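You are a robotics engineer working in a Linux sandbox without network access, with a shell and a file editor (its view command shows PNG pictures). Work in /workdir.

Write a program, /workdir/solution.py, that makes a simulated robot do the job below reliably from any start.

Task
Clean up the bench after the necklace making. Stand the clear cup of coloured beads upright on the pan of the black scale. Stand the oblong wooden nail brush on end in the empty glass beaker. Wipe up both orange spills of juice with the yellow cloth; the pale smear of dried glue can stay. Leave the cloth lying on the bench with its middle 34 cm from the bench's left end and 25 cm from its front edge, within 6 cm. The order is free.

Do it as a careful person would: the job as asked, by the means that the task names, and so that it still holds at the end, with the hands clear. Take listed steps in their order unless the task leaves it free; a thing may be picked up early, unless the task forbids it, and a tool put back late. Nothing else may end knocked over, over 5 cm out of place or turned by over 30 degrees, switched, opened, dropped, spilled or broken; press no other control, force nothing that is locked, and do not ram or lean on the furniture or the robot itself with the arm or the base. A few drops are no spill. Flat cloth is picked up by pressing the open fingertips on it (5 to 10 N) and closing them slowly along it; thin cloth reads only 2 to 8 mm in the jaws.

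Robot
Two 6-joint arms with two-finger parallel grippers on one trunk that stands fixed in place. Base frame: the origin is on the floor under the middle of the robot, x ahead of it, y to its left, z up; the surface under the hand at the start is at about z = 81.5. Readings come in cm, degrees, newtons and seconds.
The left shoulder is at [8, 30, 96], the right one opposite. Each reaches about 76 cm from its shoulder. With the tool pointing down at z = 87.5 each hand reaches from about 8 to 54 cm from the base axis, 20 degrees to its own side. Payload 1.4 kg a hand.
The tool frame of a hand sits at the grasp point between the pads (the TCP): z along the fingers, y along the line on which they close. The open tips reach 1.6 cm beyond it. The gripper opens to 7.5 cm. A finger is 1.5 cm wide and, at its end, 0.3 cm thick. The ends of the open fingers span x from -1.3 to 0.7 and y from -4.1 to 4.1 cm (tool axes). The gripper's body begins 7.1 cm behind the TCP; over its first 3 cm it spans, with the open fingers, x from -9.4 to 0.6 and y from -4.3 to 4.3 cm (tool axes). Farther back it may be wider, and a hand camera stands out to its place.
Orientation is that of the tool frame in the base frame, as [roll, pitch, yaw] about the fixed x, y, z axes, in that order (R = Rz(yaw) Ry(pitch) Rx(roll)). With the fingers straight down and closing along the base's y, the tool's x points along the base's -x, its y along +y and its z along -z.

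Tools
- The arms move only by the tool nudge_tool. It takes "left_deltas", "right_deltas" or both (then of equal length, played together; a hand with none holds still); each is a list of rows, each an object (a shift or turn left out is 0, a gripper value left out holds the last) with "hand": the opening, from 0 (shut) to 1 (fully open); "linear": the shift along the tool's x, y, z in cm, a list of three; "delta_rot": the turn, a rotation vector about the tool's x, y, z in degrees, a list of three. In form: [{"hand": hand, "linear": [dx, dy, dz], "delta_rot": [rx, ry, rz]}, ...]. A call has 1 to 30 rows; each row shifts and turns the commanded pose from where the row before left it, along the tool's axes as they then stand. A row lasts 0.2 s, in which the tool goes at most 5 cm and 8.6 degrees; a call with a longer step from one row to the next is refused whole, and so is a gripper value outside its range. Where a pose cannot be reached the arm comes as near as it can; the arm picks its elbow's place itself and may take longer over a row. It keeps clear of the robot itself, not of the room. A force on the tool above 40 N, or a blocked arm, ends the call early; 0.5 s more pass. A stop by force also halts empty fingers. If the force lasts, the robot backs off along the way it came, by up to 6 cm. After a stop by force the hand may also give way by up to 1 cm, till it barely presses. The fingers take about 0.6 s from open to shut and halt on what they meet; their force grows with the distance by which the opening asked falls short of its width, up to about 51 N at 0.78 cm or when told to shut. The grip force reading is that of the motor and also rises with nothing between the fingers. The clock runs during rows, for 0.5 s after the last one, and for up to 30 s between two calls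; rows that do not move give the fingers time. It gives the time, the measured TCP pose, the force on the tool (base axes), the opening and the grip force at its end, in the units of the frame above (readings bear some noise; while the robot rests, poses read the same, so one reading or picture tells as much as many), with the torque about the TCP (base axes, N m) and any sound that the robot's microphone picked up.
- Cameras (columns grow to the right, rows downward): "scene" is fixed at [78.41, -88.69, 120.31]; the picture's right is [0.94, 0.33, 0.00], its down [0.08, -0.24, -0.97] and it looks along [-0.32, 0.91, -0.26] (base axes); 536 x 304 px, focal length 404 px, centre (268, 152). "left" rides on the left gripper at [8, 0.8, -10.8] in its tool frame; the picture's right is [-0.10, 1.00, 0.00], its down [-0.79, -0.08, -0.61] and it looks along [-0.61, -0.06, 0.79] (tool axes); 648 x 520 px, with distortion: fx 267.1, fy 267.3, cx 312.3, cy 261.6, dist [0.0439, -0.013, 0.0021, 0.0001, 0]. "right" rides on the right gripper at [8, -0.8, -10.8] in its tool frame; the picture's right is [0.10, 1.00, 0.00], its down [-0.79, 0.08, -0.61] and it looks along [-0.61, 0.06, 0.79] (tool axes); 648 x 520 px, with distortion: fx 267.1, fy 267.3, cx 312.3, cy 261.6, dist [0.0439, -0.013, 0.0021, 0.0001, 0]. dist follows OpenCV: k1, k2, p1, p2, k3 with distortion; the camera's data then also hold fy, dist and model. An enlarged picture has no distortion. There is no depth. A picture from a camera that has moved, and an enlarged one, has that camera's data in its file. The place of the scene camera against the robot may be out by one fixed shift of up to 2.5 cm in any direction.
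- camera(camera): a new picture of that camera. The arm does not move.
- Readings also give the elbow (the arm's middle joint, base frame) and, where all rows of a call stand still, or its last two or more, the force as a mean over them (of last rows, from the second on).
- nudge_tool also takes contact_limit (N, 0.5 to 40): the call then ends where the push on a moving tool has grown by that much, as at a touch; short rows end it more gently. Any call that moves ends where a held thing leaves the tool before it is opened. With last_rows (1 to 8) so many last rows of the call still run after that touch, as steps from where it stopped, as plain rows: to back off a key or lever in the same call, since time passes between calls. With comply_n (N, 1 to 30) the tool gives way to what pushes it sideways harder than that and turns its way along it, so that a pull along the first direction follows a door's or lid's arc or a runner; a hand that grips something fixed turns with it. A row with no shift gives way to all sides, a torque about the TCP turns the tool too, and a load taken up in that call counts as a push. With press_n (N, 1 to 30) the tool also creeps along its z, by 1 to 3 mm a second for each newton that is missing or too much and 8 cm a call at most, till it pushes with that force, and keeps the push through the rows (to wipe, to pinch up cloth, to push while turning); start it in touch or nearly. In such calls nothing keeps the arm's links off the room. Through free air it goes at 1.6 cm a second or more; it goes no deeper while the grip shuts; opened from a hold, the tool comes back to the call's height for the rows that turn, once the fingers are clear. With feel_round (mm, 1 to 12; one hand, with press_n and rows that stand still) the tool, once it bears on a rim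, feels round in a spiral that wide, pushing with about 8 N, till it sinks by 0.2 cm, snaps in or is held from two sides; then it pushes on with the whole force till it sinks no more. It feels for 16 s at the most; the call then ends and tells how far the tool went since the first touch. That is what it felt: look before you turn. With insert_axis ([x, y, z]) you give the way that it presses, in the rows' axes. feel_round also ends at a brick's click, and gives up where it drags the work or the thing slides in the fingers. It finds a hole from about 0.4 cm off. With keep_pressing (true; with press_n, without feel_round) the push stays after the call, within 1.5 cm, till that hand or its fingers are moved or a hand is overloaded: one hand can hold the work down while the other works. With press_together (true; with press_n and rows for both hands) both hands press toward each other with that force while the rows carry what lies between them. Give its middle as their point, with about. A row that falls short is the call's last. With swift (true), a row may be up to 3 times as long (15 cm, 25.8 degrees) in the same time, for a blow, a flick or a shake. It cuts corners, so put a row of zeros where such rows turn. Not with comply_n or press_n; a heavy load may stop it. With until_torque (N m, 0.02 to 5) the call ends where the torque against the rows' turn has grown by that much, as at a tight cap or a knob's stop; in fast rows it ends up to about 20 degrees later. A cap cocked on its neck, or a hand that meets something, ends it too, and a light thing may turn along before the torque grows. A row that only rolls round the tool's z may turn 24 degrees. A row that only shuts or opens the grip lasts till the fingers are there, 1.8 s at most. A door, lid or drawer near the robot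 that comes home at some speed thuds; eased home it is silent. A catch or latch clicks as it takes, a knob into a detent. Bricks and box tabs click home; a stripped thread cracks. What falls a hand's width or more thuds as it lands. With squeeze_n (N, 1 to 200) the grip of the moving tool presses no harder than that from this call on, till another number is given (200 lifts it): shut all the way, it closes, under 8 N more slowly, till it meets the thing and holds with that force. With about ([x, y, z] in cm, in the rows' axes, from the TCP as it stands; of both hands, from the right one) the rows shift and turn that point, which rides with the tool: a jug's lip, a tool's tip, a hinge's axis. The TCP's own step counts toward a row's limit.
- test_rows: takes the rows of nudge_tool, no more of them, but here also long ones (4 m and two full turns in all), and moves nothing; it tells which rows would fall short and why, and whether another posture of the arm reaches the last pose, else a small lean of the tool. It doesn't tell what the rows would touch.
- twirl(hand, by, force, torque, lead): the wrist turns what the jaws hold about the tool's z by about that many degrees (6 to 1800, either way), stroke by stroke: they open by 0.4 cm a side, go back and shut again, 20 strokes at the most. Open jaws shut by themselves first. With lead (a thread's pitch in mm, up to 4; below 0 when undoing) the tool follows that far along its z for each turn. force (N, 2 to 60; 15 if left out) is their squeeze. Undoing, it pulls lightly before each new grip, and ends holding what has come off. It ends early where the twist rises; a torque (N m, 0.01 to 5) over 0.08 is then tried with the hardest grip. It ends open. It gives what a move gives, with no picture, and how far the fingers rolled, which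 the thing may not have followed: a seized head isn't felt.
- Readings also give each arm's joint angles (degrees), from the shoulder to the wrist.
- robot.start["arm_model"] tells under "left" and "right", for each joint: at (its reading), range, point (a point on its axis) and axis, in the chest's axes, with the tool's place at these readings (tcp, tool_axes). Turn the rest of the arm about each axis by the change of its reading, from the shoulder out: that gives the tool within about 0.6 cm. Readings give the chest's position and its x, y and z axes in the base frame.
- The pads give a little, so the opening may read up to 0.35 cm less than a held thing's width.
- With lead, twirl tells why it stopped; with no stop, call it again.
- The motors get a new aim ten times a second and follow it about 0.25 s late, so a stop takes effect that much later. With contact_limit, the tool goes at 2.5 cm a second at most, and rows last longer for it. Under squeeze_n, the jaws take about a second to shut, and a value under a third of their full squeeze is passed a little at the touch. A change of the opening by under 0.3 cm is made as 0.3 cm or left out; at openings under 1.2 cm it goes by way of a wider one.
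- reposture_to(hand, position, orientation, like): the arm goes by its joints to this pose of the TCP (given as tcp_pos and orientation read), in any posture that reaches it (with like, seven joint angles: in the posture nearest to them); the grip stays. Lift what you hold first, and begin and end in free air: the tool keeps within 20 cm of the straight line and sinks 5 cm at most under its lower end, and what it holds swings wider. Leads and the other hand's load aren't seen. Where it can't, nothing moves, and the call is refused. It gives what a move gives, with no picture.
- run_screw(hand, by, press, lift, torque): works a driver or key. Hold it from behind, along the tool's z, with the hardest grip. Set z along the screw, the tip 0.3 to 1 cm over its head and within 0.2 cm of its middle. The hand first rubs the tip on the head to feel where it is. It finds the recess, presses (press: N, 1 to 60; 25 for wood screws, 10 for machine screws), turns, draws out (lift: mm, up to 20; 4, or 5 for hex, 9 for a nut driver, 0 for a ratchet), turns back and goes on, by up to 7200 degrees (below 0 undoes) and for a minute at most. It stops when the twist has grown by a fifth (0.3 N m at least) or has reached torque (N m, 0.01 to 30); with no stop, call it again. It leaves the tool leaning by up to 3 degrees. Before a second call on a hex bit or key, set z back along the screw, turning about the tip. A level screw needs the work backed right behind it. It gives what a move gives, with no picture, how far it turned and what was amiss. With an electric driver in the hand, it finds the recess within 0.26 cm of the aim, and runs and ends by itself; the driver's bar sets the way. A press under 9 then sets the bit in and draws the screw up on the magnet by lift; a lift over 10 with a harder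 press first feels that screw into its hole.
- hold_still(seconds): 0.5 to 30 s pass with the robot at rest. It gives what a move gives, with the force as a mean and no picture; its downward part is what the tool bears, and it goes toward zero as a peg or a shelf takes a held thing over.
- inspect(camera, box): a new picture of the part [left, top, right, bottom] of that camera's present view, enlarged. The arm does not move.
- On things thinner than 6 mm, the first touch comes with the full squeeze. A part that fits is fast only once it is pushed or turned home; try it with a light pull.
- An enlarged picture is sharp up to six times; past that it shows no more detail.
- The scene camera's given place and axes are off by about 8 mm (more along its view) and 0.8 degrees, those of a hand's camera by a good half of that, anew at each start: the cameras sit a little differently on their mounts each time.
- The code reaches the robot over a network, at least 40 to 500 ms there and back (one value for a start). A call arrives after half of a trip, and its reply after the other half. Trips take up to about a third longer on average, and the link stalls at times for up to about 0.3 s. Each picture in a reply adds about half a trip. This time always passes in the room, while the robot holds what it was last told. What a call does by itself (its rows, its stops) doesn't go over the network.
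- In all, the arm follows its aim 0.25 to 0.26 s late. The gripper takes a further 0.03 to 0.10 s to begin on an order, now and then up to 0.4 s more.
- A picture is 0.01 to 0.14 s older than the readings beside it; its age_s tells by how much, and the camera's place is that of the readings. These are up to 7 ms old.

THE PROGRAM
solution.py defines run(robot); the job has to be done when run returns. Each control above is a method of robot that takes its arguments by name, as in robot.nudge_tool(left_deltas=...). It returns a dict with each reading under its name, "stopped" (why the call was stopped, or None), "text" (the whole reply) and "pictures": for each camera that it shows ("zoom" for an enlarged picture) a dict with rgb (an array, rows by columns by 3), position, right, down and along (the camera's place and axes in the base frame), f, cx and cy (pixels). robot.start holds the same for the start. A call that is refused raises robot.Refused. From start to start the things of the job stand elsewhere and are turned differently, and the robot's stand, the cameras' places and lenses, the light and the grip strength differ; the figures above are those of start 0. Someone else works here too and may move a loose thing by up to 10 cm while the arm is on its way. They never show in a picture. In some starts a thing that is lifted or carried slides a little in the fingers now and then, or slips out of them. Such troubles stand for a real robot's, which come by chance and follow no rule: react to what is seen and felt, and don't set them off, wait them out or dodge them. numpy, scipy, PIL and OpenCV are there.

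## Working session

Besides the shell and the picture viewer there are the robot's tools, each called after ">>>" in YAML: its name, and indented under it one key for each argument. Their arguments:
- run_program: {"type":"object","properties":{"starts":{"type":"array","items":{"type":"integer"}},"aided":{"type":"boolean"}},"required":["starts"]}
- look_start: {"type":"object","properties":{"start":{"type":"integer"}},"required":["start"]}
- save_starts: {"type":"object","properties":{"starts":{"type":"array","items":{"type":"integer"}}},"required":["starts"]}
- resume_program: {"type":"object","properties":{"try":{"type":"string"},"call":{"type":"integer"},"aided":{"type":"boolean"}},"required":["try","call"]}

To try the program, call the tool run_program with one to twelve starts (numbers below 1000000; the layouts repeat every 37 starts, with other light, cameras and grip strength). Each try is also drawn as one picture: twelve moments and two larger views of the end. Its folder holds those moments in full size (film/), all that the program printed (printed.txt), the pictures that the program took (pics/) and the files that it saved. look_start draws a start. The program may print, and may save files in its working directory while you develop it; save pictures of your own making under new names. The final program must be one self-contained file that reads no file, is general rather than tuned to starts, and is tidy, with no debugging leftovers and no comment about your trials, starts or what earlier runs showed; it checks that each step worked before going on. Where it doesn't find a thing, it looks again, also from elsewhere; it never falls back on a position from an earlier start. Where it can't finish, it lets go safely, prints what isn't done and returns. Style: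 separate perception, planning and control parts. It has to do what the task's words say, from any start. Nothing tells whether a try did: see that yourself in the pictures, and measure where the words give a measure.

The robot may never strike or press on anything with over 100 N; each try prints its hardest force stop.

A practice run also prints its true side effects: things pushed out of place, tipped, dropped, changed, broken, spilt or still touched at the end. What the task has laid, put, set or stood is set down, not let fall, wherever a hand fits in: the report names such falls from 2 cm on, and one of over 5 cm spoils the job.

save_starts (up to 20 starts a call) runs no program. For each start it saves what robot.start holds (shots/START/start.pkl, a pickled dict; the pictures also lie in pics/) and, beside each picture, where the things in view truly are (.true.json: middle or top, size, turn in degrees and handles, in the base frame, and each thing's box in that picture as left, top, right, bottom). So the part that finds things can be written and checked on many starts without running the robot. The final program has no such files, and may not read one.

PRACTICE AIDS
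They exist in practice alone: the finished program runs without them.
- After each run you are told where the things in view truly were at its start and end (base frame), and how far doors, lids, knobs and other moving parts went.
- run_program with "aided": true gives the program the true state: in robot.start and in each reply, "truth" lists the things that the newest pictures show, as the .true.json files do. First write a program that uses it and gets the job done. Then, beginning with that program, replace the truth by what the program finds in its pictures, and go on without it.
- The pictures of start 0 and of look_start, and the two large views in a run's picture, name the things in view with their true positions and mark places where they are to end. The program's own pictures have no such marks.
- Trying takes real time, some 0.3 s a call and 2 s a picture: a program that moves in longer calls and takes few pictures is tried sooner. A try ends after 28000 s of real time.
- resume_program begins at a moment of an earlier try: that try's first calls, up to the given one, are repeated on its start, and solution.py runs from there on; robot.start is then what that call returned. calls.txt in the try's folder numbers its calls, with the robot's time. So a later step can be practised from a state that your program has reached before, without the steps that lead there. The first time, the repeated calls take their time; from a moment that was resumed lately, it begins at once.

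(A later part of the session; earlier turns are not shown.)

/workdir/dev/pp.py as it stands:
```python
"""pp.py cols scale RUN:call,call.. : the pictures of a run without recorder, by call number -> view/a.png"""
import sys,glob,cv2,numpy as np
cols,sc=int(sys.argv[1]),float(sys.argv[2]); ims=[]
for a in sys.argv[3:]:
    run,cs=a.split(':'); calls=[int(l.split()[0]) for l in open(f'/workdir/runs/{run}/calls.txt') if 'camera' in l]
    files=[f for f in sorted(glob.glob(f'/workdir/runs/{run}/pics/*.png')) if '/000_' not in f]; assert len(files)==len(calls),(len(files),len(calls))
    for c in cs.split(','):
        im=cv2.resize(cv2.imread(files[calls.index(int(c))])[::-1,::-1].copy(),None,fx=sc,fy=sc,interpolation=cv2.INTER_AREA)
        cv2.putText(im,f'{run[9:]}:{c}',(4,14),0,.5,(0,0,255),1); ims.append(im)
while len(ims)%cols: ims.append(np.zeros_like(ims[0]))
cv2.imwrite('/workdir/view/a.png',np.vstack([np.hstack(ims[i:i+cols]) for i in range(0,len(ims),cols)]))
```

>>> run_program:
  starts: [200000,200001,200002,200003,200004,200005,200006,200007,200008,200009,200010,200011]

```text
start 200000: the program ran to its end; ended at 534 s after 245 calls; force stops 0; side effects: none; picture: runs/054_start200000/film.png
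truly, at the start (base frame, cm): bead cup middle [42.8, -35.1, 85.8], turned -179.0 degrees; kitchen scale pan top [61.8, -33.0, 83.3], turned -90.0 degrees; nail brush middle [43.1, 23.2, 83.2], turned 144.0 degrees; lab beaker middle [23.6, -18.3, 86.2], turned 64.0 degrees; cleaning cloth middle [56.2, -4.2, 81.6], its own corners [[43.9, 8.4, 81.6], [43.5, -15.5, 81.7], [67.7, -16.2, 81.6], [68.1, 7.7, 81.6]], 100% lying open; index card middle [32.0, 17.0, 81.6], turned -90.0 degrees; rubber stamp middle [53.0, 20.0, 85.4], turned -90.0 degrees; plywood offcut middle [52.0, -44.0, 81.8], turned -40.0 degrees; kitchen scale tare button middle [51.4, -38.5, 83.4], slid to -0.0 (shut 0.0, open 0.2); ink pad middle [70.0, 16.0, 82.3], turned -90.0 degrees; battery tray middle [56.0, -84.0, 82.4], turned -90.0 degrees; rechargeable battery middle [56.0, -84.2, 82.6], turned 0.0 degrees; battery charger middle [66.0, -55.0, 82.9], turned -90.0 degrees; kitchen scale middle [60.0, -33.0, 82.4], turned -90.0 degrees; rechargeable battery middle [56.0, -88.2, 82.6], turned 0.0 degrees
truly, at the end (base frame, cm): bead cup middle [60.6, -32.2, 87.6], turned 166.0 degrees; kitchen scale pan top [61.8, -33.0, 83.3], turned -90.0 degrees; nail brush middle [23.8, -17.9, 86.6], turned -132.0 degrees; lab beaker middle [23.6, -18.2, 86.2], turned 64.0 degrees; cleaning cloth middle [46.5, -1.9, 82.5], its own corners [[42.9, 2.0, 83.1], [40.3, 1.2, 83.5], [41.2, -8.6, 81.6], [46.3, 2.3, 81.6]], 23% lying open; long workbench top [56.0, -55.0, 81.5], turned -90.0 degrees; plywood offcut middle [52.0, -44.0, 81.8], turned -40.0 degrees; kitchen scale tare button middle [51.4, -38.5, 83.4], slid to -0.0 (shut 0.0, open 0.2); index card middle [31.8, 17.6, 81.6], turned -90.0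 degrees
truly, parts that move: kitchen scale tare button slides from 0 (shut) to 2 (open) mm: -0 at the start, -0 to -0 on the way, -0 at the end; left spring contact slides from 0 (shut) to 4 (open) mm: -0 at the start, -0 to -0 on the way, -0 at the end; right spring contact slides from 0 (shut) to 4 (open) mm: -0 at the start, -0 to -0 on the way, -0 at the end; charger switch turns from -12 (shut) to 12 (open) degrees: -12 at the start, -12 to -12 on the way, -12 at the end; tester spring contact slides from 0 (shut) to 4 (open) mm: -0 at the start, -0 to -0 on the way, -0 at the end; test key slides from 0 (shut) to 2 (open) mm: -0 at the start, -0 to -0 on the way, -0 at the end

start 200001: the program ran to its end; ended at 451 s after 209 calls; force stops 0; side effects: none; picture: runs/054_start200001/film.png
truly, at the start (base frame, cm): bead cup middle [36.9, -25.5, 85.8], turned 73.0 degrees; kitchen scale pan top [61.8, -23.0, 83.3], turned -90.0 degrees; nail brush middle [44.9, 28.1, 83.2], turned 68.0 degrees; lab beaker middle [39.5, -13.7, 86.2], turned 72.0 degrees; cleaning cloth middle [56.2, 5.8, 81.6], its own corners [[43.9, 18.4, 81.6], [43.5, -5.5, 81.7], [67.7, -6.2, 81.6], [68.1, 17.7, 81.6]], 100% lying open; long workbench top [56.0, -45.0, 81.5], turned -90.0 degrees; kitchen scale tare button middle [51.4, -28.5, 83.4], slid to -0.0 (shut 0.0, open 0.2); plywood offcut middle [52.0, -34.0, 81.8], turned -40.0 degrees; index card middle [32.0, 27.0, 81.6], turned -90.0 degrees; kitchen scale middle [60.0, -23.0, 82.4], turned -90.0 degrees; rubber stamp middle [53.0, 30.0, 85.4], turned -90.0 degrees; right spring contact middle [61.1, -46.8, 84.1], slid to -0.0 (shut 0.0, open 0.4); battery charger middle [66.0, -45.0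, 82.9], turned -90.0 degrees; charger switch middle [69.5, -47.7, 84.6], turned to -12.0 degrees (shut -12.0, open 12.0); ink pad middle [70.0, 26.0, 82.3], turned -90.0 degrees; plywood offcut middle [73.0, -12.0, 81.8], turned -110.0 degrees
truly, at the end (base frame, cm): bead cup middle [59.8, -22.8, 87.6], turned 43.0 degrees; kitchen scale pan top [61.8, -23.0, 83.3], turned -90.0 degrees; nail brush middle [40.3, -13.7, 86.6], turned 130.0 degrees; lab beaker middle [39.5, -13.7, 86.2], turned 72.0 degrees; cleaning cloth middle [42.9, 5.0, 82.8], its own corners [[37.3, 2.6, 82.7], [39.6, 3.0, 81.6], [49.3, 3.4, 81.6], [42.4, 3.0, 83.5]], 17% lying open; index card middle [32.0, 27.0, 81.6], turned -90.0 degrees; plywood offcut middle [52.0, -34.0, 81.8], turned -40.0 degrees; kitchen scale tare button middle [51.4, -28.5, 83.4], slid to -0.0 (shut 0.0, open 0.2); battery tester middle [57.0, -60.0, 82.9], turned -98.0 degrees; test key middle [59.2, -60.3, 84.4], slid to -0.0 (shut 0.0, open 0.2); rubber stamp middle [53.0, 30.0, 85.4], turned -90.0 degrees; rechargeable battery middle [56.0, -70.2, 82.6], turned 0.0 degrees
truly, parts that move: kitchen scale tare button slides from 0 (shut) to 2 (open) mm: -0 at the start, -0 to -0 on the way, -0 at the end; right spring contact slides from 0 (shut) to 4 (open) mm: -0 at the start, -0 to -0 on the way, -0 at the end; charger switch turns from -12 (shut) to 12 (open) degrees: -12 at the start, -12 to -12 on the way, -12 at the end; test key slides from 0 (shut) to 2 (open) mm: -0 at the start, -0 to -0 on the way, -0 at the end; left spring contact slides from 0 (shut) to 4 (open) mm: -0 at the start, -0 to -0 on the way, -0 at the end; tester spring contact slides from 0 (shut) to 4 (open) mm: -0 at the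 start, -0 to -0 on the way, -0 at the end

start 200002: the program ran to its end; ended at 300 s after 166 calls; force stops 0; side effects: none; picture: runs/054_start200002/film.png
truly, at the start (base frame, cm): bead cup middle [42.6, -11.6, 85.8], turned 111.0 degrees; kitchen scale pan top [61.8, -23.0, 83.3], turned -90.0 degrees; nail brush middle [45.6, 22.1, 83.2], turned 23.0 degrees; lab beaker middle [30.8, -19.3, 86.2], turned -108.0 degrees; cleaning cloth middle [56.2, 5.8, 81.6], its own corners [[43.9, 18.4, 81.6], [43.5, -5.5, 81.7], [67.7, -6.2, 81.6], [68.1, 17.7, 81.6]], 100% lying open; index card middle [32.0, 27.0, 81.6], turned -90.0 degrees; kitchen scale tare button middle [51.4, -28.5, 83.4], slid to -0.0 (shut 0.0, open 0.2); plywood offcut middle [52.0, -34.0, 81.8], turned -40.0 degrees; rubber stamp middle [53.0, 30.0, 85.4], turned -90.0 degrees; kitchen scale middle [60.0, -23.0, 82.4], turned -90.0 degrees; ink pad middle [70.0, 26.0, 82.3], turned -90.0 degrees; battery tester middle [57.0, -60.0, 82.9], turned -98.0 degrees; test key middle [59.2, -60.3, 84.4], slid to -0.0 (shut 0.0, open 0.2); plywood offcut middle [73.0, -12.0, 81.8], turned -110.0 degrees
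truly, at the end (base frame, cm): bead cup middle [59.7, -22.9, 87.6], turned 65.0 degrees; kitchen scale pan top [61.8, -23.0, 83.3], turned -90.0 degrees; nail brush middle [30.7, -18.6, 86.6], turned 121.0 degrees; lab beaker middle [30.8, -19.2, 86.2], turned -106.0 degrees; cleaning cloth middle [45.4, 7.7, 82.3], its own corners [[41.0, 10.6, 81.6], [40.6, 3.7, 81.6], [47.7, -2.0, 81.6], [45.6, 20.0, 81.6]], 31% lying open; index card middle [32.0, 27.0, 81.6], turned -90.0 degrees; tester spring contact middle [52.1, -59.3, 84.1], slid to -0.0 (shut 0.0, open 0.4); plywood offcut middle [52.0, -34.0, 81.8], turned -40.0 degrees; kitchen scale tare button middle [51.4, -28.5, 83.4], slid to -0.0 (shut 0.0, open 0.2); battery tester middle [57.0, -60.0, 82.9], turned -98.0 degrees; test key middle [59.2, -60.3, 84.4], slid to -0.0 (shut 0.0, open 0.2); rubber stamp middle [53.0, 30.0, 85.4], turned -90.0 degrees; rechargeable battery middle [56.0, -70.2, 82.6], turned 0.0 degrees
truly, parts that move: kitchen scale tare button slides from 0 (shut) to 2 (open) mm: -0 at the start, -0 to -0 on the way, -0 at the end; test key slides from 0 (shut) to 2 (open) mm: -0 at the start, -0 to -0 on the way, -0 at the end; left spring contact slides from 0 (shut) to 4 (open) mm: -0 at the start, -0 to -0 on the way, -0 at the end; right spring contact slides from 0 (shut) to 4 (open) mm: -0 at the start, -0 to -0 on the way, -0 at the end; charger switch turns from -12 (shut) to 12 (open) degrees: -12 at the start, -12 to -12 on the way, -12 at the end; tester spring contact slides from 0 (shut) to 4 (open) mm: -0 at the start, -0 to -0 on the way, -0 at the end

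start 200003: the program ran to its end; ended at 376 s after 190 calls; force stops 0; side effects: none; picture: runs/054_start200003/film.png
truly, at the start (base frame, cm): bead cup middle [42.5, -35.2, 85.8], turned -109.0 degrees; kitchen scale pan top [61.8, -33.0, 83.3], turned -90.0 degrees; nail brush middle [48.2, 14.9, 83.2], turned 88.0 degrees; lab beaker middle [38.9, -22.0, 86.2], turned 29.0 degrees; cleaning cloth middle [56.2, -4.2, 81.6], its own corners [[43.9, 8.4, 81.6], [43.5, -15.5, 81.7], [67.7, -16.2, 81.6], [68.1, 7.7, 81.6]], 100% lying open; long workbench top [56.0, -55.0, 81.5], turned -90.0 degrees; index card middle [32.0, 17.0, 81.6], turned -90.0 degrees; rubber stamp middle [53.0, 20.0, 85.4], turned -90.0 degrees; plywood offcut middle [52.0, -44.0, 81.8], turned -40.0 degrees; kitchen scale tare button middle [51.4, -38.5, 83.4], slid to -0.0 (shut 0.0, open 0.2); ink pad middle [70.0, 16.0, 82.3], turned -90.0 degrees; left spring contact middle [61.1, -53.2, 84.1], slid to -0.0 (shut 0.0, open 0.4); battery tray middle [56.0, -84.0, 82.4], turned -90.0 degrees; rechargeable battery middle [56.0, -84.2, 82.6], turned 0.0 degrees; battery charger middle [66.0, -55.0, 82.9], turned -90.0 degrees; kitchen scale middle [60.0, -33.0, 82.4], turned -90.0 degrees
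truly, at the end (base frame, cm): bead cup middle [59.4, -33.2, 87.6], turned -78.0 degrees; kitchen scale pan top [61.8, -33.0, 83.3], turned -90.0 degrees; nail brush middle [39.6, -21.8, 86.6], turned -45.0 degrees; lab beaker middle [39.0, -21.7, 86.2], turned 35.0 degrees; cleaning cloth middle [46.9, -2.6, 82.5], its own corners [[43.6, -1.7, 85.1], [40.1, -6.4, 82.1], [49.4, -8.9, 81.6], [48.3, 7.1, 81.7]], 24% lying open; long workbench top [56.0, -55.0, 81.5], turned -90.0 degrees; plywood offcut middle [52.0, -44.0, 81.8], turned -40.0 degrees; kitchen scale tare button middle [51.4, -38.5, 83.4], slid to -0.0 (shut 0.0, open 0.2); index card middle [32.0, 17.0, 81.6], turned -90.0 degrees; left spring contact middle [61.1, -53.2, 84.1], slid to -0.0 (shut 0.0, open 0.4)
truly, parts that move: kitchen scale tare button slides from 0 (shut) to 2 (open) mm: -0 at the start, -0 to -0 on the way, -0 at the end; left spring contact slides from 0 (shut) to 4 (open) mm: -0 at the start, -0 to -0 on the way, -0 at the end; right spring contact slides from 0 (shut) to 4 (open) mm: -0 at the start, -0 to -0 on the way, -0 at the end; charger switch turns from -12 (shut) to 12 (open) degrees: -12 at the start, -12 to -12 on the way, -12 at the end; tester spring contact slides from 0 (shut) to 4 (open) mm: -0 at the start, -0 to -0 on the way, -0 at the end; test key slides from 0 (shut) to 2 (open) mm: -0 at the start, -0 to -0 on the way, -0 at the end

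start 200004: the program ran to its end; ended at 482 s after 239 calls; force stops 1, the hardest at 40 N; side effects: none; picture: runs/054_start200004/film.png
truly, at the start (base frame, cm): bead cup middle [39.6, -24.5, 85.8], turned 173.0 degrees; kitchen scale pan top [61.8, -33.0, 83.3], turned -90.0 degrees; nail brush middle [45.9, 25.4, 83.2], turned -62.0 degrees; lab beaker middle [24.2, -19.8, 86.2], turned -147.0 degrees; cleaning cloth middle [56.2, -4.2, 81.6], its own corners [[43.9, 8.4, 81.6], [43.5, -15.5, 81.7], [67.7, -16.2, 81.6], [68.1, 7.7, 81.6]], 100% lying open; long workbench top [56.0, -55.0, 81.5], turned -90.0 degrees; index card middle [32.0, 17.0, 81.6], turned -90.0 degrees; rubber stamp middle [53.0, 20.0, 85.4], turned -90.0 degrees; plywood offcut middle [52.0, -44.0, 81.8], turned -40.0 degrees; kitchen scale middle [60.0, -33.0, 82.4], turned -90.0 degrees; ink pad middle [70.0, 16.0, 82.3], turned -90.0 degrees; left spring contact middle [61.1, -53.2, 84.1], slid to -0.0 (shut 0.0, open 0.4); right spring contact middle [61.1, -56.8, 84.1], slid to -0.0 (shut 0.0, open 0.4); plywood offcut middle [73.0, -22.0, 81.8], turned -110.0 degrees; battery charger middle [66.0, -55.0, 82.9], turned -90.0 degrees
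truly, at the end (base frame, cm): bead cup middle [59.9, -32.7, 87.6], turned 133.0 degrees; kitchen scale pan top [61.8, -33.0, 83.3], turned -90.0 degrees; nail brush middle [24.4, -19.7, 86.6], turned 110.0 degrees; lab beaker middle [24.4, -19.8, 86.2], turned -145.0 degrees; cleaning cloth middle [45.9, -3.6, 82.7], its own corners [[42.0, -2.4, 82.4], [41.6, 0.7, 84.0], [42.7, -10.6, 81.6], [52.0, 2.1, 81.6]], 24% lying open; long workbench top [56.0, -55.0, 81.5], turned -90.0 degrees; plywood offcut middle [52.0, -44.0, 81.8], turned -40.0 degrees; index card middle [32.0, 17.0, 81.6], turned -90.0 degrees
truly, parts that move: left spring contact slides from 0 (shut) to 4 (open) mm: -0 at the start, -0 to -0 on the way, -0 at the end; right spring contact slides from 0 (shut) to 4 (open) mm: -0 at the start, -0 to -0 on the way, -0 at the end; kitchen scale tare button slides from 0 (shut) to 2 (open) mm: -0 at the start, -0 to -0 on the way, -0 at the end; charger switch turns from -12 (shut) to 12 (open) degrees: -12 at the start, -12 to -12 on the way, -12 at the end; tester spring contact slides from 0 (shut) to 4 (open) mm: -0 at the start, -0 to -0 on the way, -0 at the end; test key slides from 0 (shut) to 2 (open) mm: -0 at the start, -0 to -0 on the way, -0 at the end
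Looking again: the brush does not sit in the hand as it should.
Looking again: the left arm stopped: stopped in row 1 (left hand): the force on the tool passed its limit at 40 N (the readings are from after the stop); the commanded pose is now the measured one.

start 200005: the program ran to its end; ended at 286 s after 149 calls; force stops 0; side effects: none; picture: runs/054_start200005/film.png
truly, at the start (base frame, cm): bead cup middle [41.1, -28.8, 85.8], turned 163.0 degrees; kitchen scale pan top [61.8, -33.0, 83.3], turned -90.0 degrees; nail brush middle [44.8, 17.8, 83.2], turned -78.0 degrees; lab beaker middle [27.9, -21.5, 86.2], turned -25.0 degrees; cleaning cloth middle [56.2, -4.2, 81.6], its own corners [[43.9, 8.4, 81.6], [43.5, -15.5, 81.7], [67.7, -16.2, 81.6], [68.1, 7.7, 81.6]], 100% lying open; long workbench top [56.0, -55.0, 81.5], turned -90.0 degrees; index card middle [32.0, 17.0, 81.6], turned -90.0 degrees; rubber stamp middle [53.0, 20.0, 85.4], turned -90.0 degrees; plywood offcut middle [52.0, -44.0, 81.8], turned -40.0 degrees; ink pad middle [70.0, 16.0, 82.3], turned -90.0 degrees; kitchen scale tare button middle [51.4, -38.5, 83.4], slid to -0.0 (shut 0.0, open 0.2); battery tray middle [56.0, -84.0, 82.4], turned -90.0 degrees; rechargeable battery middle [56.0, -88.2, 82.6], turned 0.0 degrees; kitchen scale middle [60.0, -33.0, 82.4], turned -90.0 degrees
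truly, at the end (base frame, cm): bead cup middle [59.7, -32.7, 87.6], turned 132.0 degrees; kitchen scale pan top [61.8, -33.0, 83.3], turned -90.0 degrees; nail brush middle [27.8, -21.1, 86.6], turned 110.0 degrees; lab beaker middle [27.9, -21.5, 86.2], turned -25.0 degrees; cleaning cloth middle [45.2, -3.3, 82.1], its own corners [[39.7, 0.2, 81.6], [39.2, -6.5, 81.6], [47.7, -13.8, 81.6], [51.9, 6.2, 81.6]], 37% lying open; long workbench top [56.0, -55.0, 81.5], turned -90.0 degrees; plywood offcut middle [52.0, -44.0, 81.8], turned -40.0 degrees; kitchen scale tare button middle [51.4, -38.5, 83.4], slid to -0.0 (shut 0.0, open 0.2); index card middle [32.0, 17.0, 81.6], turned -90.0 degrees
truly, parts that move: kitchen scale tare button slides from 0 (shut) to 2 (open) mm: -0 at the start, -0 to -0 on the way, -0 at the end; left spring contact slides from 0 (shut) to 4 (open) mm: -0 at the start, -0 to -0 on the way, -0 at the end; right spring contact slides from 0 (shut) to 4 (open) mm: -0 at the start, -0 to -0 on the way, -0 at the end; charger switch turns from -12 (shut) to 12 (open) degrees: -12 at the start, -12 to -12 on the way, -12 at the end; tester spring contact slides from 0 (shut) to 4 (open) mm: -0 at the start, -0 to -0 on the way, -0 at the end; test key slides from 0 (shut) to 2 (open) mm: -0 at the start, -0 to -0 on the way, -0 at the end

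start 200006: the program ran to its end; ended at 382 s after 171 calls; force stops 0; side effects: none; picture: runs/054_start200006/film.png
truly, at the start (base frame, cm): bead cup middle [38.5, -34.9, 85.8], turned -24.0 degrees; kitchen scale pan top [61.8, -33.0, 83.3], turned -90.0 degrees; nail brush middle [43.9, 19.1, 83.2], turned -47.0 degrees; lab beaker middle [26.3, -21.9, 86.2], turned -138.0 degrees; cleaning cloth middle [56.2, -4.2, 81.6], its own corners [[43.9, 8.4, 81.6], [43.5, -15.5, 81.7], [67.7, -16.2, 81.6], [68.1, 7.7, 81.6]], 100% lying open; index card middle [32.0, 17.0, 81.6], turned -90.0 degrees; rubber stamp middle [53.0, 20.0, 85.4], turned -90.0 degrees; plywood offcut middle [52.0, -44.0, 81.8], turned -40.0 degrees; kitchen scale tare button middle [51.4, -38.5, 83.4], slid to -0.0 (shut 0.0, open 0.2); ink pad middle [70.0, 16.0, 82.3], turned -90.0 degrees; rechargeable battery middle [56.0, -80.2, 82.6], turned 0.0 degrees; battery tray middle [56.0, -84.0, 82.4], turned -90.0 degrees; rechargeable battery middle [56.0, -84.2, 82.6], turned 0.0 degrees; kitchen scale middle [60.0, -33.0, 82.4], turned -90.0 degrees; rechargeable battery middle [56.0, -88.2, 82.6], turned 0.0 degrees
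truly, at the end (base frame, cm): bead cup middle [59.6, -32.3, 87.6], turned -45.0 degrees; kitchen scale pan top [61.8, -33.0, 83.3], turned -90.0 degrees; nail brush middle [25.9, -21.4, 86.6], turned 118.0 degrees; lab beaker middle [26.3, -21.9, 86.2], turned -139.0 degrees; cleaning cloth middle [43.9, -1.0, 82.5], its own corners [[41.5, -3.5, 84.0], [38.2, -6.6, 82.5], [47.9, -9.8, 81.6], [43.2, 12.6, 81.7]], 29% lying open; long workbench top [56.0, -55.0, 81.5], turned -90.0 degrees; plywood offcut middle [52.0, -44.0, 81.8], turned -40.0 degrees; kitchen scale tare button middle [51.4, -38.5, 83.4], slid to -0.0 (shut 0.0, open 0.2); index card middle [32.0, 17.0, 81.6], turned -90.0 degrees
truly, parts that move: kitchen scale tare button slides from 0 (shut) to 2 (open) mm: -0 at the start, -0 to -0 on the way, -0 at the end; left spring contact slides from 0 (shut) to 4 (open) mm: -0 at the start, -0 to -0 on the way, -0 at the end; right spring contact slides from 0 (shut) to 4 (open) mm: -0 at the start, -0 to -0 on the way, -0 at the end; charger switch turns from -12 (shut) to 12 (open) degrees: -12 at the start, -12 to -12 on the way, -12 at the end; tester spring contact slides from 0 (shut) to 4 (open) mm: -0 at the start, -0 to -0 on the way, -0 at the end; test key slides from 0 (shut) to 2 (open) mm: -0 at the start, -0 to -0 on the way, -0 at the end
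Planning anew: the brush has moved.

start 200007: the program ran to its end; ended at 271 s after 154 calls; force stops 0; side effects: none; picture: runs/054_start200007/film.png
truly, at the start (base frame, cm): bead cup middle [42.6, -17.6, 85.8], turned -96.0 degrees; kitchen scale pan top [61.8, -23.0, 83.3], turned -90.0 degrees; nail brush middle [46.1, 27.5, 83.2], turned 107.0 degrees; lab beaker middle [23.9, -17.1, 86.2], turned -133.0 degrees; cleaning cloth middle [56.2, 5.8, 81.6], its own corners [[43.9, 18.4, 81.6], [43.5, -5.5, 81.7], [67.7, -6.2, 81.6], [68.1, 17.7, 81.6]], 100% lying open; long workbench top [56.0, -45.0, 81.5], turned -90.0 degrees; index card middle [32.0, 27.0, 81.6], turned -90.0 degrees; kitchen scale tare button middle [51.4, -28.5, 83.4], slid to -0.0 (shut 0.0, open 0.2); rubber stamp middle [53.0, 30.0, 85.4], turned -90.0 degrees; plywood offcut middle [52.0, -34.0, 81.8], turned -40.0 degrees; kitchen scale middle [60.0, -23.0, 82.4], turned -90.0 degrees; ink pad middle [70.0, 26.0, 82.3], turned -90.0 degrees; battery charger middle [66.0, -45.0, 82.9], turned -90.0 degrees; battery tester middle [57.0, -60.0, 82.9], turned -98.0 degrees; test key middle [59.2, -60.3, 84.4], slid to -0.0 (shut 0.0, open 0.2); plywood offcut middle [73.0, -12.0, 81.8], turned -110.0 degrees
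truly, at the end (base frame, cm): bead cup middle [60.0, -22.6, 87.6], turned -141.0 degrees; kitchen scale pan top [61.8, -23.0, 83.3], turned -90.0 degrees; nail brush middle [23.8, -16.9, 86.6], turned -72.0 degrees; lab beaker middle [23.9, -17.0, 86.2], turned -133.0 degrees; cleaning cloth middle [46.5, 7.5, 82.3], its own corners [[41.7, 9.6, 81.6], [39.1, 6.8, 81.6], [50.3, -1.9, 81.6], [53.9, 15.8, 81.6]], 37% lying open; long workbench top [56.0, -45.0, 81.5], turned -90.0 degrees; index card middle [32.0, 27.0, 81.6], turned -90.0 degrees; plywood offcut middle [52.0, -34.0, 81.8], turned -40.0 degrees; battery tester middle [57.0, -60.0, 82.9], turned -98.0 degrees; test key middle [59.2, -60.3, 84.4], slid to -0.0 (shut 0.0, open 0.2); rubber stamp middle [53.0, 30.0, 85.4], turned -90.0 degrees; kitchen scale tare button middle [51.4, -28.5, 83.4], slid to -0.0 (shut 0.0, open 0.2); rechargeable battery middle [56.0, -70.2, 82.6], turned 0.0 degrees
truly, parts that move: kitchen scale tare button slides from 0 (shut) to 2 (open) mm: -0 at the start, -0 to -0 on the way, -0 at the end; test key slides from 0 (shut) to 2 (open) mm: -0 at the start, -0 to -0 on the way, -0 at the end; left spring contact slides from 0 (shut) to 4 (open) mm: -0 at the start, -0 to -0 on the way, -0 at the end; right spring contact slides from 0 (shut) to 4 (open) mm: -0 at the start, -0 to -0 on the way, -0 at the end; charger switch turns from -12 (shut) to 12 (open) degrees: -12 at the start, -12 to -12 on the way, -12 at the end; tester spring contact slides from 0 (shut) to 4 (open) mm: -0 at the start, -0 to -0 on the way, -0 at the end

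start 200008: the program ran to its end; ended at 390 s after 196 calls; force stops 0; side effects: none; picture: runs/054_start200008/film.png
truly, at the start (base frame, cm): bead cup middle [41.1, 1.8, 85.8], turned -106.0 degrees; kitchen scale pan top [66.8, 2.0, 83.3], turned -90.0 degrees; nail brush middle [45.2, 51.7, 83.2], turned 53.0 degrees; lab beaker middle [30.7, 15.0, 86.2], turned 98.0 degrees; cleaning cloth middle [61.2, 30.8, 81.6], its own corners [[48.9, 43.4, 81.6], [48.5, 19.5, 81.7], [72.7, 18.8, 81.6], [73.1, 42.7, 81.6]], 100% lying open; long workbench top [61.0, -20.0, 81.5], turned -90.0 degrees; index card middle [37.0, 52.0, 81.6], turned -90.0 degrees; battery tester middle [62.0, -35.0, 82.9], turned -98.0 degrees; plywood offcut middle [57.0, -9.0, 81.8], turned -40.0 degrees; battery tray middle [61.0, -49.0, 82.4], turned -90.0 degrees; rubber stamp middle [58.0, 55.0, 85.4], turned -90.0 degrees; kitchen scale tare button middle [56.4, -3.5, 83.4], slid to -0.0 (shut 0.0, open 0.2); rechargeable battery middle [61.0, -53.2, 82.6], turned 0.0 degrees; tools drawer middle [41.2, 33.0, 55.4], slid to 0.0 (shut 0.0, open 35.0); battery charger middle [71.0, -20.0, 82.9], turned -90.0 degrees; controller board middle [76.0, -31.0, 82.0], turned -70.0 degrees
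truly, at the end (base frame, cm): bead cup middle [63.0, 0.4, 87.6], turned -138.0 degrees; kitchen scale pan top [66.8, 2.0, 83.3], turned -90.0 degrees; nail brush middle [30.7, 15.3, 86.6], turned 108.0 degrees; lab beaker middle [30.7, 15.2, 86.2], turned 96.0 degrees; cleaning cloth middle [49.9, 30.8, 82.4], its own corners [[46.6, 33.0, 81.6], [44.0, 31.8, 82.3], [47.9, 22.4, 81.6], [53.9, 42.5, 81.6]], 28% lying open; long workbench top [61.0, -20.0, 81.5], turned -90.0 degrees; index card middle [37.0, 52.0, 81.6], turned -90.0 degrees; rubber stamp middle [58.0, 55.0, 85.4], turned -90.0 degrees; cross screwdriver middle [55.0, -68.0, 83.0], turned -84.0 degrees; rechargeable battery middle [61.0, -49.2, 82.6], turned 0.0 degrees; rechargeable battery middle [61.0, -53.2, 82.6], turned 0.0 degrees; battery tray middle [61.0, -49.0, 82.4], turned -90.0 degrees; rechargeable battery middle [61.0, -45.2, 82.6], turned 0.0 degrees
truly, parts that move: kitchen scale tare button slides from 0 (shut) to 2 (open) mm: -0 at the start, -0 to -0 on the way, -0 at the end; tools drawer slides from 0 (shut) to 350 (open) mm: 0 at the start, 0 to 0 on the way, 0 at the end; tester spring contact slides from 0 (shut) to 4 (open) mm: -0 at the start, -0 to -0 on the way, -0 at the end; right spring contact slides from 0 (shut) to 4 (open) mm: -0 at the start, -0 to -0 on the way, -0 at the end; test key slides from 0 (shut) to 2 (open) mm: -0 at the start, -0 to -0 on the way, -0 at the end; left spring contact slides from 0 (shut) to 4 (open) mm: -0 at the start, -0 to -0 on the way, -0 at the end; charger switch turns from -12 (shut) to 12 (open) degrees: -12 at the start, -12 to -12 on the way, -12 at the end

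start 200009: the program ran to its end; ended at 484 s after 211 calls; force stops 0; side effects: none; picture: runs/054_start200009/film.png
truly, at the start (base frame, cm): bead cup middle [42.0, -23.0, 85.8], turned -90.0 degrees; kitchen scale pan top [61.8, -33.0, 83.3], turned -90.0 degrees; nail brush middle [40.9, 23.1, 83.2], turned -168.0 degrees; lab beaker middle [31.9, -23.4, 86.2], turned 146.0 degrees; cleaning cloth middle [56.2, -4.2, 81.6], its own corners [[43.9, 8.4, 81.6], [43.5, -15.5, 81.7], [67.7, -16.2, 81.6], [68.1, 7.7, 81.6]], 100% lying open; long workbench top [56.0, -55.0, 81.5], turned -90.0 degrees; kitchen scale tare button middle [51.4, -38.5, 83.4], slid to -0.0 (shut 0.0, open 0.2); kitchen scale middle [60.0, -33.0, 82.4], turned -90.0 degrees; plywood offcut middle [52.0, -44.0, 81.8], turned -40.0 degrees; index card middle [32.0, 17.0, 81.6], turned -90.0 degrees; rubber stamp middle [53.0, 20.0, 85.4], turned -90.0 degrees; plywood offcut middle [73.0, -22.0, 81.8], turned -110.0 degrees; left spring contact middle [61.1, -53.2, 84.1], slid to -0.0 (shut 0.0, open 0.4); battery charger middle [66.0, -55.0, 82.9], turned -90.0 degrees; ink pad middle [70.0, 16.0, 82.3], turned -90.0 degrees; charger switch middle [69.5, -57.7, 84.6], turned to -12.0 degrees (shut -12.0, open 12.0)
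truly, at the end (base frame, cm): bead cup middle [60.9, -32.7, 87.6], turned -132.0 degrees; kitchen scale pan top [61.8, -33.0, 83.3], turned -90.0 degrees; nail brush middle [31.6, -22.9, 86.6], turned -63.0 degrees; lab beaker middle [31.9, -23.4, 86.2], turned 144.0 degrees; cleaning cloth middle [45.0, -6.3, 82.3], its own corners [[41.1, -8.3, 81.6], [45.9, -12.8, 83.6], [46.3, -14.2, 81.6], [40.6, 5.2, 81.6]], 30% lying open; long workbench top [56.0, -55.0, 81.5], turned -90.0 degrees; plywood offcut middle [52.0, -44.0, 81.8], turned -40.0 degrees; kitchen scale tare button middle [51.4, -38.5, 83.4], slid to -0.0 (shut 0.0, open 0.2); tester spring contact middle [52.1, -69.3, 84.1], slid to -0.0 (shut 0.0, open 0.4); index card middle [32.0, 17.0, 81.6], turned -90.0 degrees
truly, parts that move: kitchen scale tare button slides from 0 (shut) to 2 (open) mm: -0 at the start, -0 to -0 on the way, -0 at the end; left spring contact slides from 0 (shut) to 4 (open) mm: -0 at the start, -0 to -0 on the way, -0 at the end; charger switch turns from -12 (shut) to 12 (open) degrees: -12 at the start, -12 to -12 on the way, -12 at the end; right spring contact slides from 0 (shut) to 4 (open) mm: -0 at the start, -0 to -0 on the way, -0 at the end; tester spring contact slides from 0 (shut) to 4 (open) mm: -0 at the start, -0 to -0 on the way, -0 at the end; test key slides from 0 (shut) to 2 (open) mm: -0 at the start, -0 to -0 on the way, -0 at the end
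Planning anew: the brush has moved.

start 200010: the program ran to its end; ended at 352 s after 178 calls; force stops 0; side effects: none; picture: runs/054_start200010/film.png
truly, at the start (base frame, cm): bead cup middle [37.0, -9.5, 85.8], turned 144.0 degrees; kitchen scale pan top [61.8, -23.0, 83.3], turned -90.0 degrees; nail brush middle [46.0, 25.8, 83.2], turned -125.0 degrees; lab beaker middle [26.1, -13.2, 86.2], turned -99.0 degrees; cleaning cloth middle [56.2, 5.8, 81.6], its own corners [[43.9, 18.4, 81.6], [43.5, -5.5, 81.7], [67.7, -6.2, 81.6], [68.1, 17.7, 81.6]], 100% lying open; long workbench top [56.0, -45.0, 81.5], turned -90.0 degrees; index card middle [32.0, 27.0, 81.6], turned -90.0 degrees; kitchen scale tare button middle [51.4, -28.5, 83.4], slid to -0.0 (shut 0.0, open 0.2); rubber stamp middle [53.0, 30.0, 85.4], turned -90.0 degrees; plywood offcut middle [52.0, -34.0, 81.8], turned -40.0 degrees; kitchen scale middle [60.0, -23.0, 82.4], turned -90.0 degrees; ink pad middle [70.0, 26.0, 82.3], turned -90.0 degrees; battery charger middle [66.0, -45.0, 82.9], turned -90.0 degrees; charger switch middle [69.5, -47.7, 84.6], turned to -12.0 degrees (shut -12.0, open 12.0); battery tester middle [57.0, -60.0, 82.9], turned -98.0 degrees; test key middle [59.2, -60.3, 84.4], slid to -0.0 (shut 0.0, open 0.2)
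truly, at the end (base frame, cm): bead cup middle [60.7, -22.8, 87.6], turned 100.0 degrees; kitchen scale pan top [61.8, -23.0, 83.3], turned -90.0 degrees; nail brush middle [26.1, -13.1, 86.6], turned -70.0 degrees; lab beaker middle [26.1, -13.2, 86.2], turned -100.0 degrees; cleaning cloth middle [45.5, 6.9, 82.5], its own corners [[42.9, 6.4, 82.6], [43.1, 4.7, 83.2], [43.7, -3.1, 81.6], [47.0, 18.9, 81.6]], 32% lying open; long workbench top [56.0, -45.0, 81.5], turned -90.0 degrees; index card middle [32.0, 27.0, 81.6], turned -90.0 degrees; plywood offcut middle [52.0, -34.0, 81.8], turned -40.0 degrees; battery tester middle [57.0, -60.0, 82.9], turned -98.0 degrees; kitchen scale tare button middle [51.4, -28.5, 83.4], slid to -0.0 (shut 0.0, open 0.2); test key middle [59.2, -60.3, 84.4], slid to -0.0 (shut 0.0, open 0.2); rubber stamp middle [53.0, 30.0, 85.4], turned -90.0 degrees; rechargeable battery middle [56.0, -70.2, 82.6], turned 0.0 degrees
truly, parts that move: kitchen scale tare button slides from 0 (shut) to 2 (open) mm: -0 at the start, -0 to -0 on the way, -0 at the end; charger switch turns from -12 (shut) to 12 (open) degrees: -12 at the start, -12 to -12 on the way, -12 at the end; test key slides from 0 (shut) to 2 (open) mm: -0 at the start, -0 to -0 on the way, -0 at the end; left spring contact slides from 0 (shut) to 4 (open) mm: -0 at the start, -0 to -0 on the way, -0 at the end; right spring contact slides from 0 (shut) to 4 (open) mm: -0 at the start, -0 to -0 on the way, -0 at the end; tester spring contact slides from 0 (shut) to 4 (open) mm: -0 at the start, -0 to -0 on the way, -0 at the end
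Planning anew: the brush has moved.

start 200011: the program ran to its end; ended at 330 s after 149 calls; force stops 0; side effects: none; picture: runs/054_start200011/film.png
truly, at the start (base frame, cm): bead cup middle [39.6, -20.1, 85.8], turned -83.0 degrees; kitchen scale pan top [61.8, -23.0, 83.3], turned -90.0 degrees; nail brush middle [45.6, 29.9, 83.2], turned 96.0 degrees; lab beaker middle [29.6, -21.8, 86.2], turned 164.0 degrees; cleaning cloth middle [56.2, 5.8, 81.6], its own corners [[43.9, 18.4, 81.6], [43.5, -5.5, 81.7], [67.7, -6.2, 81.6], [68.1, 17.7, 81.6]], 100% lying open; index card middle [32.0, 27.0, 81.6], turned -90.0 degrees; kitchen scale tare button middle [51.4, -28.5, 83.4], slid to -0.0 (shut 0.0, open 0.2); rubber stamp middle [53.0, 30.0, 85.4], turned -90.0 degrees; plywood offcut middle [52.0, -34.0, 81.8], turned -40.0 degrees; kitchen scale middle [60.0, -23.0, 82.4], turned -90.0 degrees; ink pad middle [70.0, 26.0, 82.3], turned -90.0 degrees; battery charger middle [66.0, -45.0, 82.9], turned -90.0 degrees; battery tester middle [57.0, -60.0, 82.9], turned -98.0 degrees; test key middle [59.2, -60.3, 84.4], slid to -0.0 (shut 0.0, open 0.2); plywood offcut middle [73.0, -12.0, 81.8], turned -110.0 degrees; controller board middle [71.0, -56.0, 82.0], turned -70.0 degrees
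truly, at the end (base frame, cm): bead cup middle [61.5, -22.7, 87.6], turned -122.0 degrees; kitchen scale pan top [61.8, -23.0, 83.3], turned -90.0 degrees; nail brush middle [29.6, -21.0, 86.6], turned 22.0 degrees; lab beaker middle [29.8, -21.7, 86.2], turned 166.0 degrees; cleaning cloth middle [45.0, 8.3, 82.4], its own corners [[41.2, 8.5, 82.2], [41.4, 2.2, 81.9], [49.3, 0.2, 81.6], [44.5, 21.8, 81.6]], 36% lying open; index card middle [30.7, 26.9, 81.6], turned -102.0 degrees; plywood offcut middle [52.0, -34.0, 81.8], turned -40.0 degrees; battery tester middle [57.0, -60.0, 82.9], turned -98.0 degrees; test key middle [59.2, -60.3, 84.4], slid to -0.0 (shut 0.0, open 0.2); rubber stamp middle [53.0, 30.0, 85.4], turned -90.0 degrees; kitchen scale tare button middle [51.4, -28.5, 83.4], slid to -0.0 (shut 0.0, open 0.2); rechargeable battery middle [56.0, -70.2, 82.6], turned 0.0 degrees
truly, parts that move: kitchen scale tare button slides from 0 (shut) to 2 (open) mm: -0 at the start, -0 to -0 on the way, -0 at the end; test key slides from 0 (shut) to 2 (open) mm: -0 at the start, -0 to -0 on the way, -0 at the end; left spring contact slides from 0 (shut) to 4 (open) mm: -0 at the start, -0 to -0 on the way, -0 at the end; right spring contact slides from 0 (shut) to 4 (open) mm: -0 at the start, -0 to -0 on the way, -0 at the end; charger switch turns from -12 (shut) to 12 (open) degrees: -12 at the start, -12 to -12 on the way, -12 at the end; tester spring contact slides from 0 (shut) to 4 (open) mm: -0 at the start, -0 to -0 on the way, -0 at the end
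```

```bash
cd /workdir; cat dev/endf.py | head -30; awk '{printf "%s:%s%s ", $1,$2,($4=="camera"?"C":"")}' runs/054_start200004/calls.txt | cut -c330-2200
```

```text
"""endf.py NNN [beaker]: final-build runs; top view of the spills' place from the last survey (given camera data)"""
import sys,glob,json,cv2,numpy as np
sys.path.insert(0,'/workdir/dev')
from load import shift
def proj(p,P):
    R=np.array([p[k] for k in ('right','down','along')]); L=(P-np.array(p['position']))@R.T
    z=np.maximum(L[...,2],1e-3); x,y=L[...,0]/z,L[...,1]/z; r2=np.minimum(x*x+y*y,3.5); k1,k2,*_=p['dist']; g=1+k1*r2+k2*r2*r2
    return np.stack([x*g*p['f']+p['cx'],y*g*p.get('fy',p['f'])+p['cy']],-1).astype(np.float32)
ims=[]
for d in sorted(glob.glob(f'/workdir/runs/{sys.argv[1]}_start*')):
    n=int(d.split('start')[1]); sh=shift(n)
    files=[f for f in sorted(glob.glob(d+'/pics/*.png')) if '/000_' not in f][-16:]
    xs,ys=np.meshgrid(60-np.arange(336)/8,32-np.arange(368)/8,indexing='ij'); P=np.stack([xs,ys,np.full(xs.shape,81.5)],-1)+sh
    def score(f):
        p=json.load(open(f[:-3]+'json')); u=proj(p,P[130:290:8,60:320:8]); h,w=520,648
        ok=(u[...,0]>0)&(u[...,0]<w)&(u[...,1]>0)&(u[...,1]<p['cy']+40)
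        return ok.mean()-np.linalg.norm(np.array(p['position'])-np.array([34,8,81.5])-sh)/150
    f=max(files,key=score); p=json.load(open(f[:-3]+'json')); im=cv2.remap(cv2.imread(f),proj(p,P),None,cv2.INTER_LINEAR).astype(float)
    g=np.median(im[150:300].reshape(-1,3),0); im=(im/g*190).clip(0,255).astype(np.uint8)
    for q,r in (((34.1,15),3.8),((34.1,2),3.8),((45,6),6)): cv2.circle(im,(int((32-q[1])*8),int((60-q[0])*8)),int(r*8),(255,0,0),1)
    cv2.putText(im,f'{n} {f[-14:-4]}',(4,14),0,.5,(0,0,255),1); ims.append(im)
while len(ims)%4: ims.append(np.zeros_like(ims[0]))
cv2.imwrite('/workdir/view/a.png',np.vstack([np.hstack(ims[i:i+4]) for i in range(0,len(ims),4)]))
9.5 42:69.7C 43:72.1 44:73.5 45:77.3 46:84.0 47:85.5 48:86.8 49:88.1 50:89.4 51:89.6C 52:92.2 53:94.1 54:97.3 55:97.5C 56:101.8 57:103.3 58:107.5 59:108.8 60:109.1C 61:113.2 62:114.5 63:114.7C 64:118.9 65:120.2 66:121.7 67:123.8 68:124.0C 69:131.5 70:133.6 71:133.8C 72:142.3 73:143.2 74:144.7 75:146.2 76:147.7 77:149.2 78:152.7 79:153.7 80:155.9 81:160.2 82:161.7 83:163.0 84:164.4 85:165.9 86:166.1C 87:168.4 88:168.6C 89:170.9 90:171.1C 91:173.4 92:173.6C 93:175.7 94:175.9C 95:178.6 96:178.8C 97:181.2 98:181.4C 99:184.1 100:184.3C 101:186.9 102:188.4 103:188.6C 104:190.9 105:191.1C 106:193.3 107:193.5C 108:195.8 109:196.0C 110:198.1 111:198.3C 112:201.0 113:201.2C 114:203.4 115:203.6C 116:206.3 117:206.5C 118:209.2 119:218.7 120:222.9 121:224.2 122:224.4C 123:228.4 124:229.7 125:229.9C 126:233.6 127:234.9 128:236.2 129:237.5 130:239.0 131:241.2 132:241.4C 133:249.0 134:251.0 135:251.2C 136:254.3 137:255.5 138:256.8 139:258.1 140:258.3C 141:260.9 142:262.5 143:264.8 144:266.9 145:268.3 146:271.8 147:272.0C 148:278.2 149:282.8 150:283.0C 151:285.5 152:285.7C 153:289.0 154:290.7 155:292.8 156:293.0C 157:295.3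 158:298.1 159:301.9 160:303.4 161:304.9 162:306.3 163:307.9 164:309.4 165:310.7 166:317.5 167:324.2 168:330.9 169:336.9 170:338.5 171:341.2 172:346.1 173:347.6 174:352.2 175:352.4C 176:357.1 177:358.7 178:363.5 179:363.6C 180:366.2 181:367.7 182:369.9 183:370.1C 184:372.1 185:374.4 186:378.2 187:379.6 188:383.5 189:385.0 190:386.5 191:388.1 192:389.6 193:390.9 194:397.7 195:404.4 196:411.1 197:417.8 198:422.1 199:423.6 200:426.6 201:428.2 202:430.4 203:430.6C 204:433.1 205:433.3C 206:435.9 207:440.4 208:440.6C 209:442.9 210:443.1C 211:445.4 212:445.6C 213:447.9 214:448.1C 215:450.2 216:450.4C 217:453.1 218:453.3C 219:455.5 220:455.7C 221:458.3 222:458.5C 223:461.0 224:461.2C 225:463.6 226:463.8C 227:466.1 228:466.3C 229:468.6 230:468.8C 
```

>>> save_starts:
  starts: [200000,200001,200002,200003,200004,200005,200006,200007,200008,200009,200010,200011]

```text
shots/200000: start.pkl, pics/000_scene.true.json, pics/000_right.true.json, pics/000_left.true.json
shots/200001: start.pkl, pics/000_scene.true.json, pics/000_right.true.json, pics/000_left.true.json
shots/200002: start.pkl, pics/000_scene.true.json, pics/000_right.true.json, pics/000_left.true.json
shots/200003: start.pkl, pics/000_scene.true.json, pics/000_right.true.json, pics/000_left.true.json
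shots/200004: start.pkl, pics/000_scene.true.json, pics/000_right.true.json, pics/000_left.true.json
shots/200005: start.pkl, pics/000_scene.true.json, pics/000_right.true.json, pics/000_left.true.json
shots/200006: start.pkl, pics/000_scene.true.json, pics/000_right.true.json, pics/000_left.true.json
shots/200007: start.pkl, pics/000_scene.true.json, pics/000_right.true.json, pics/000_left.true.json
shots/200008: start.pkl, pics/000_scene.true.json, pics/000_right.true.json, pics/000_left.true.json
shots/200009: start.pkl, pics/000_scene.true.json, pics/000_right.true.json, pics/000_left.true.json
shots/200010: start.pkl, pics/000_scene.true.json, pics/000_right.true.json, pics/000_left.true.json
shots/200011: start.pkl, pics/000_scene.true.json, pics/000_right.true.json, pics/000_left.true.json
```

```bash
cd /workdir && python dev/endf.py 054 && cp view/a.png view/b.png && python dev/pp.py 3 0.65 054_start200004:60,63,68,71,122,132
```

```text
(no output)
```

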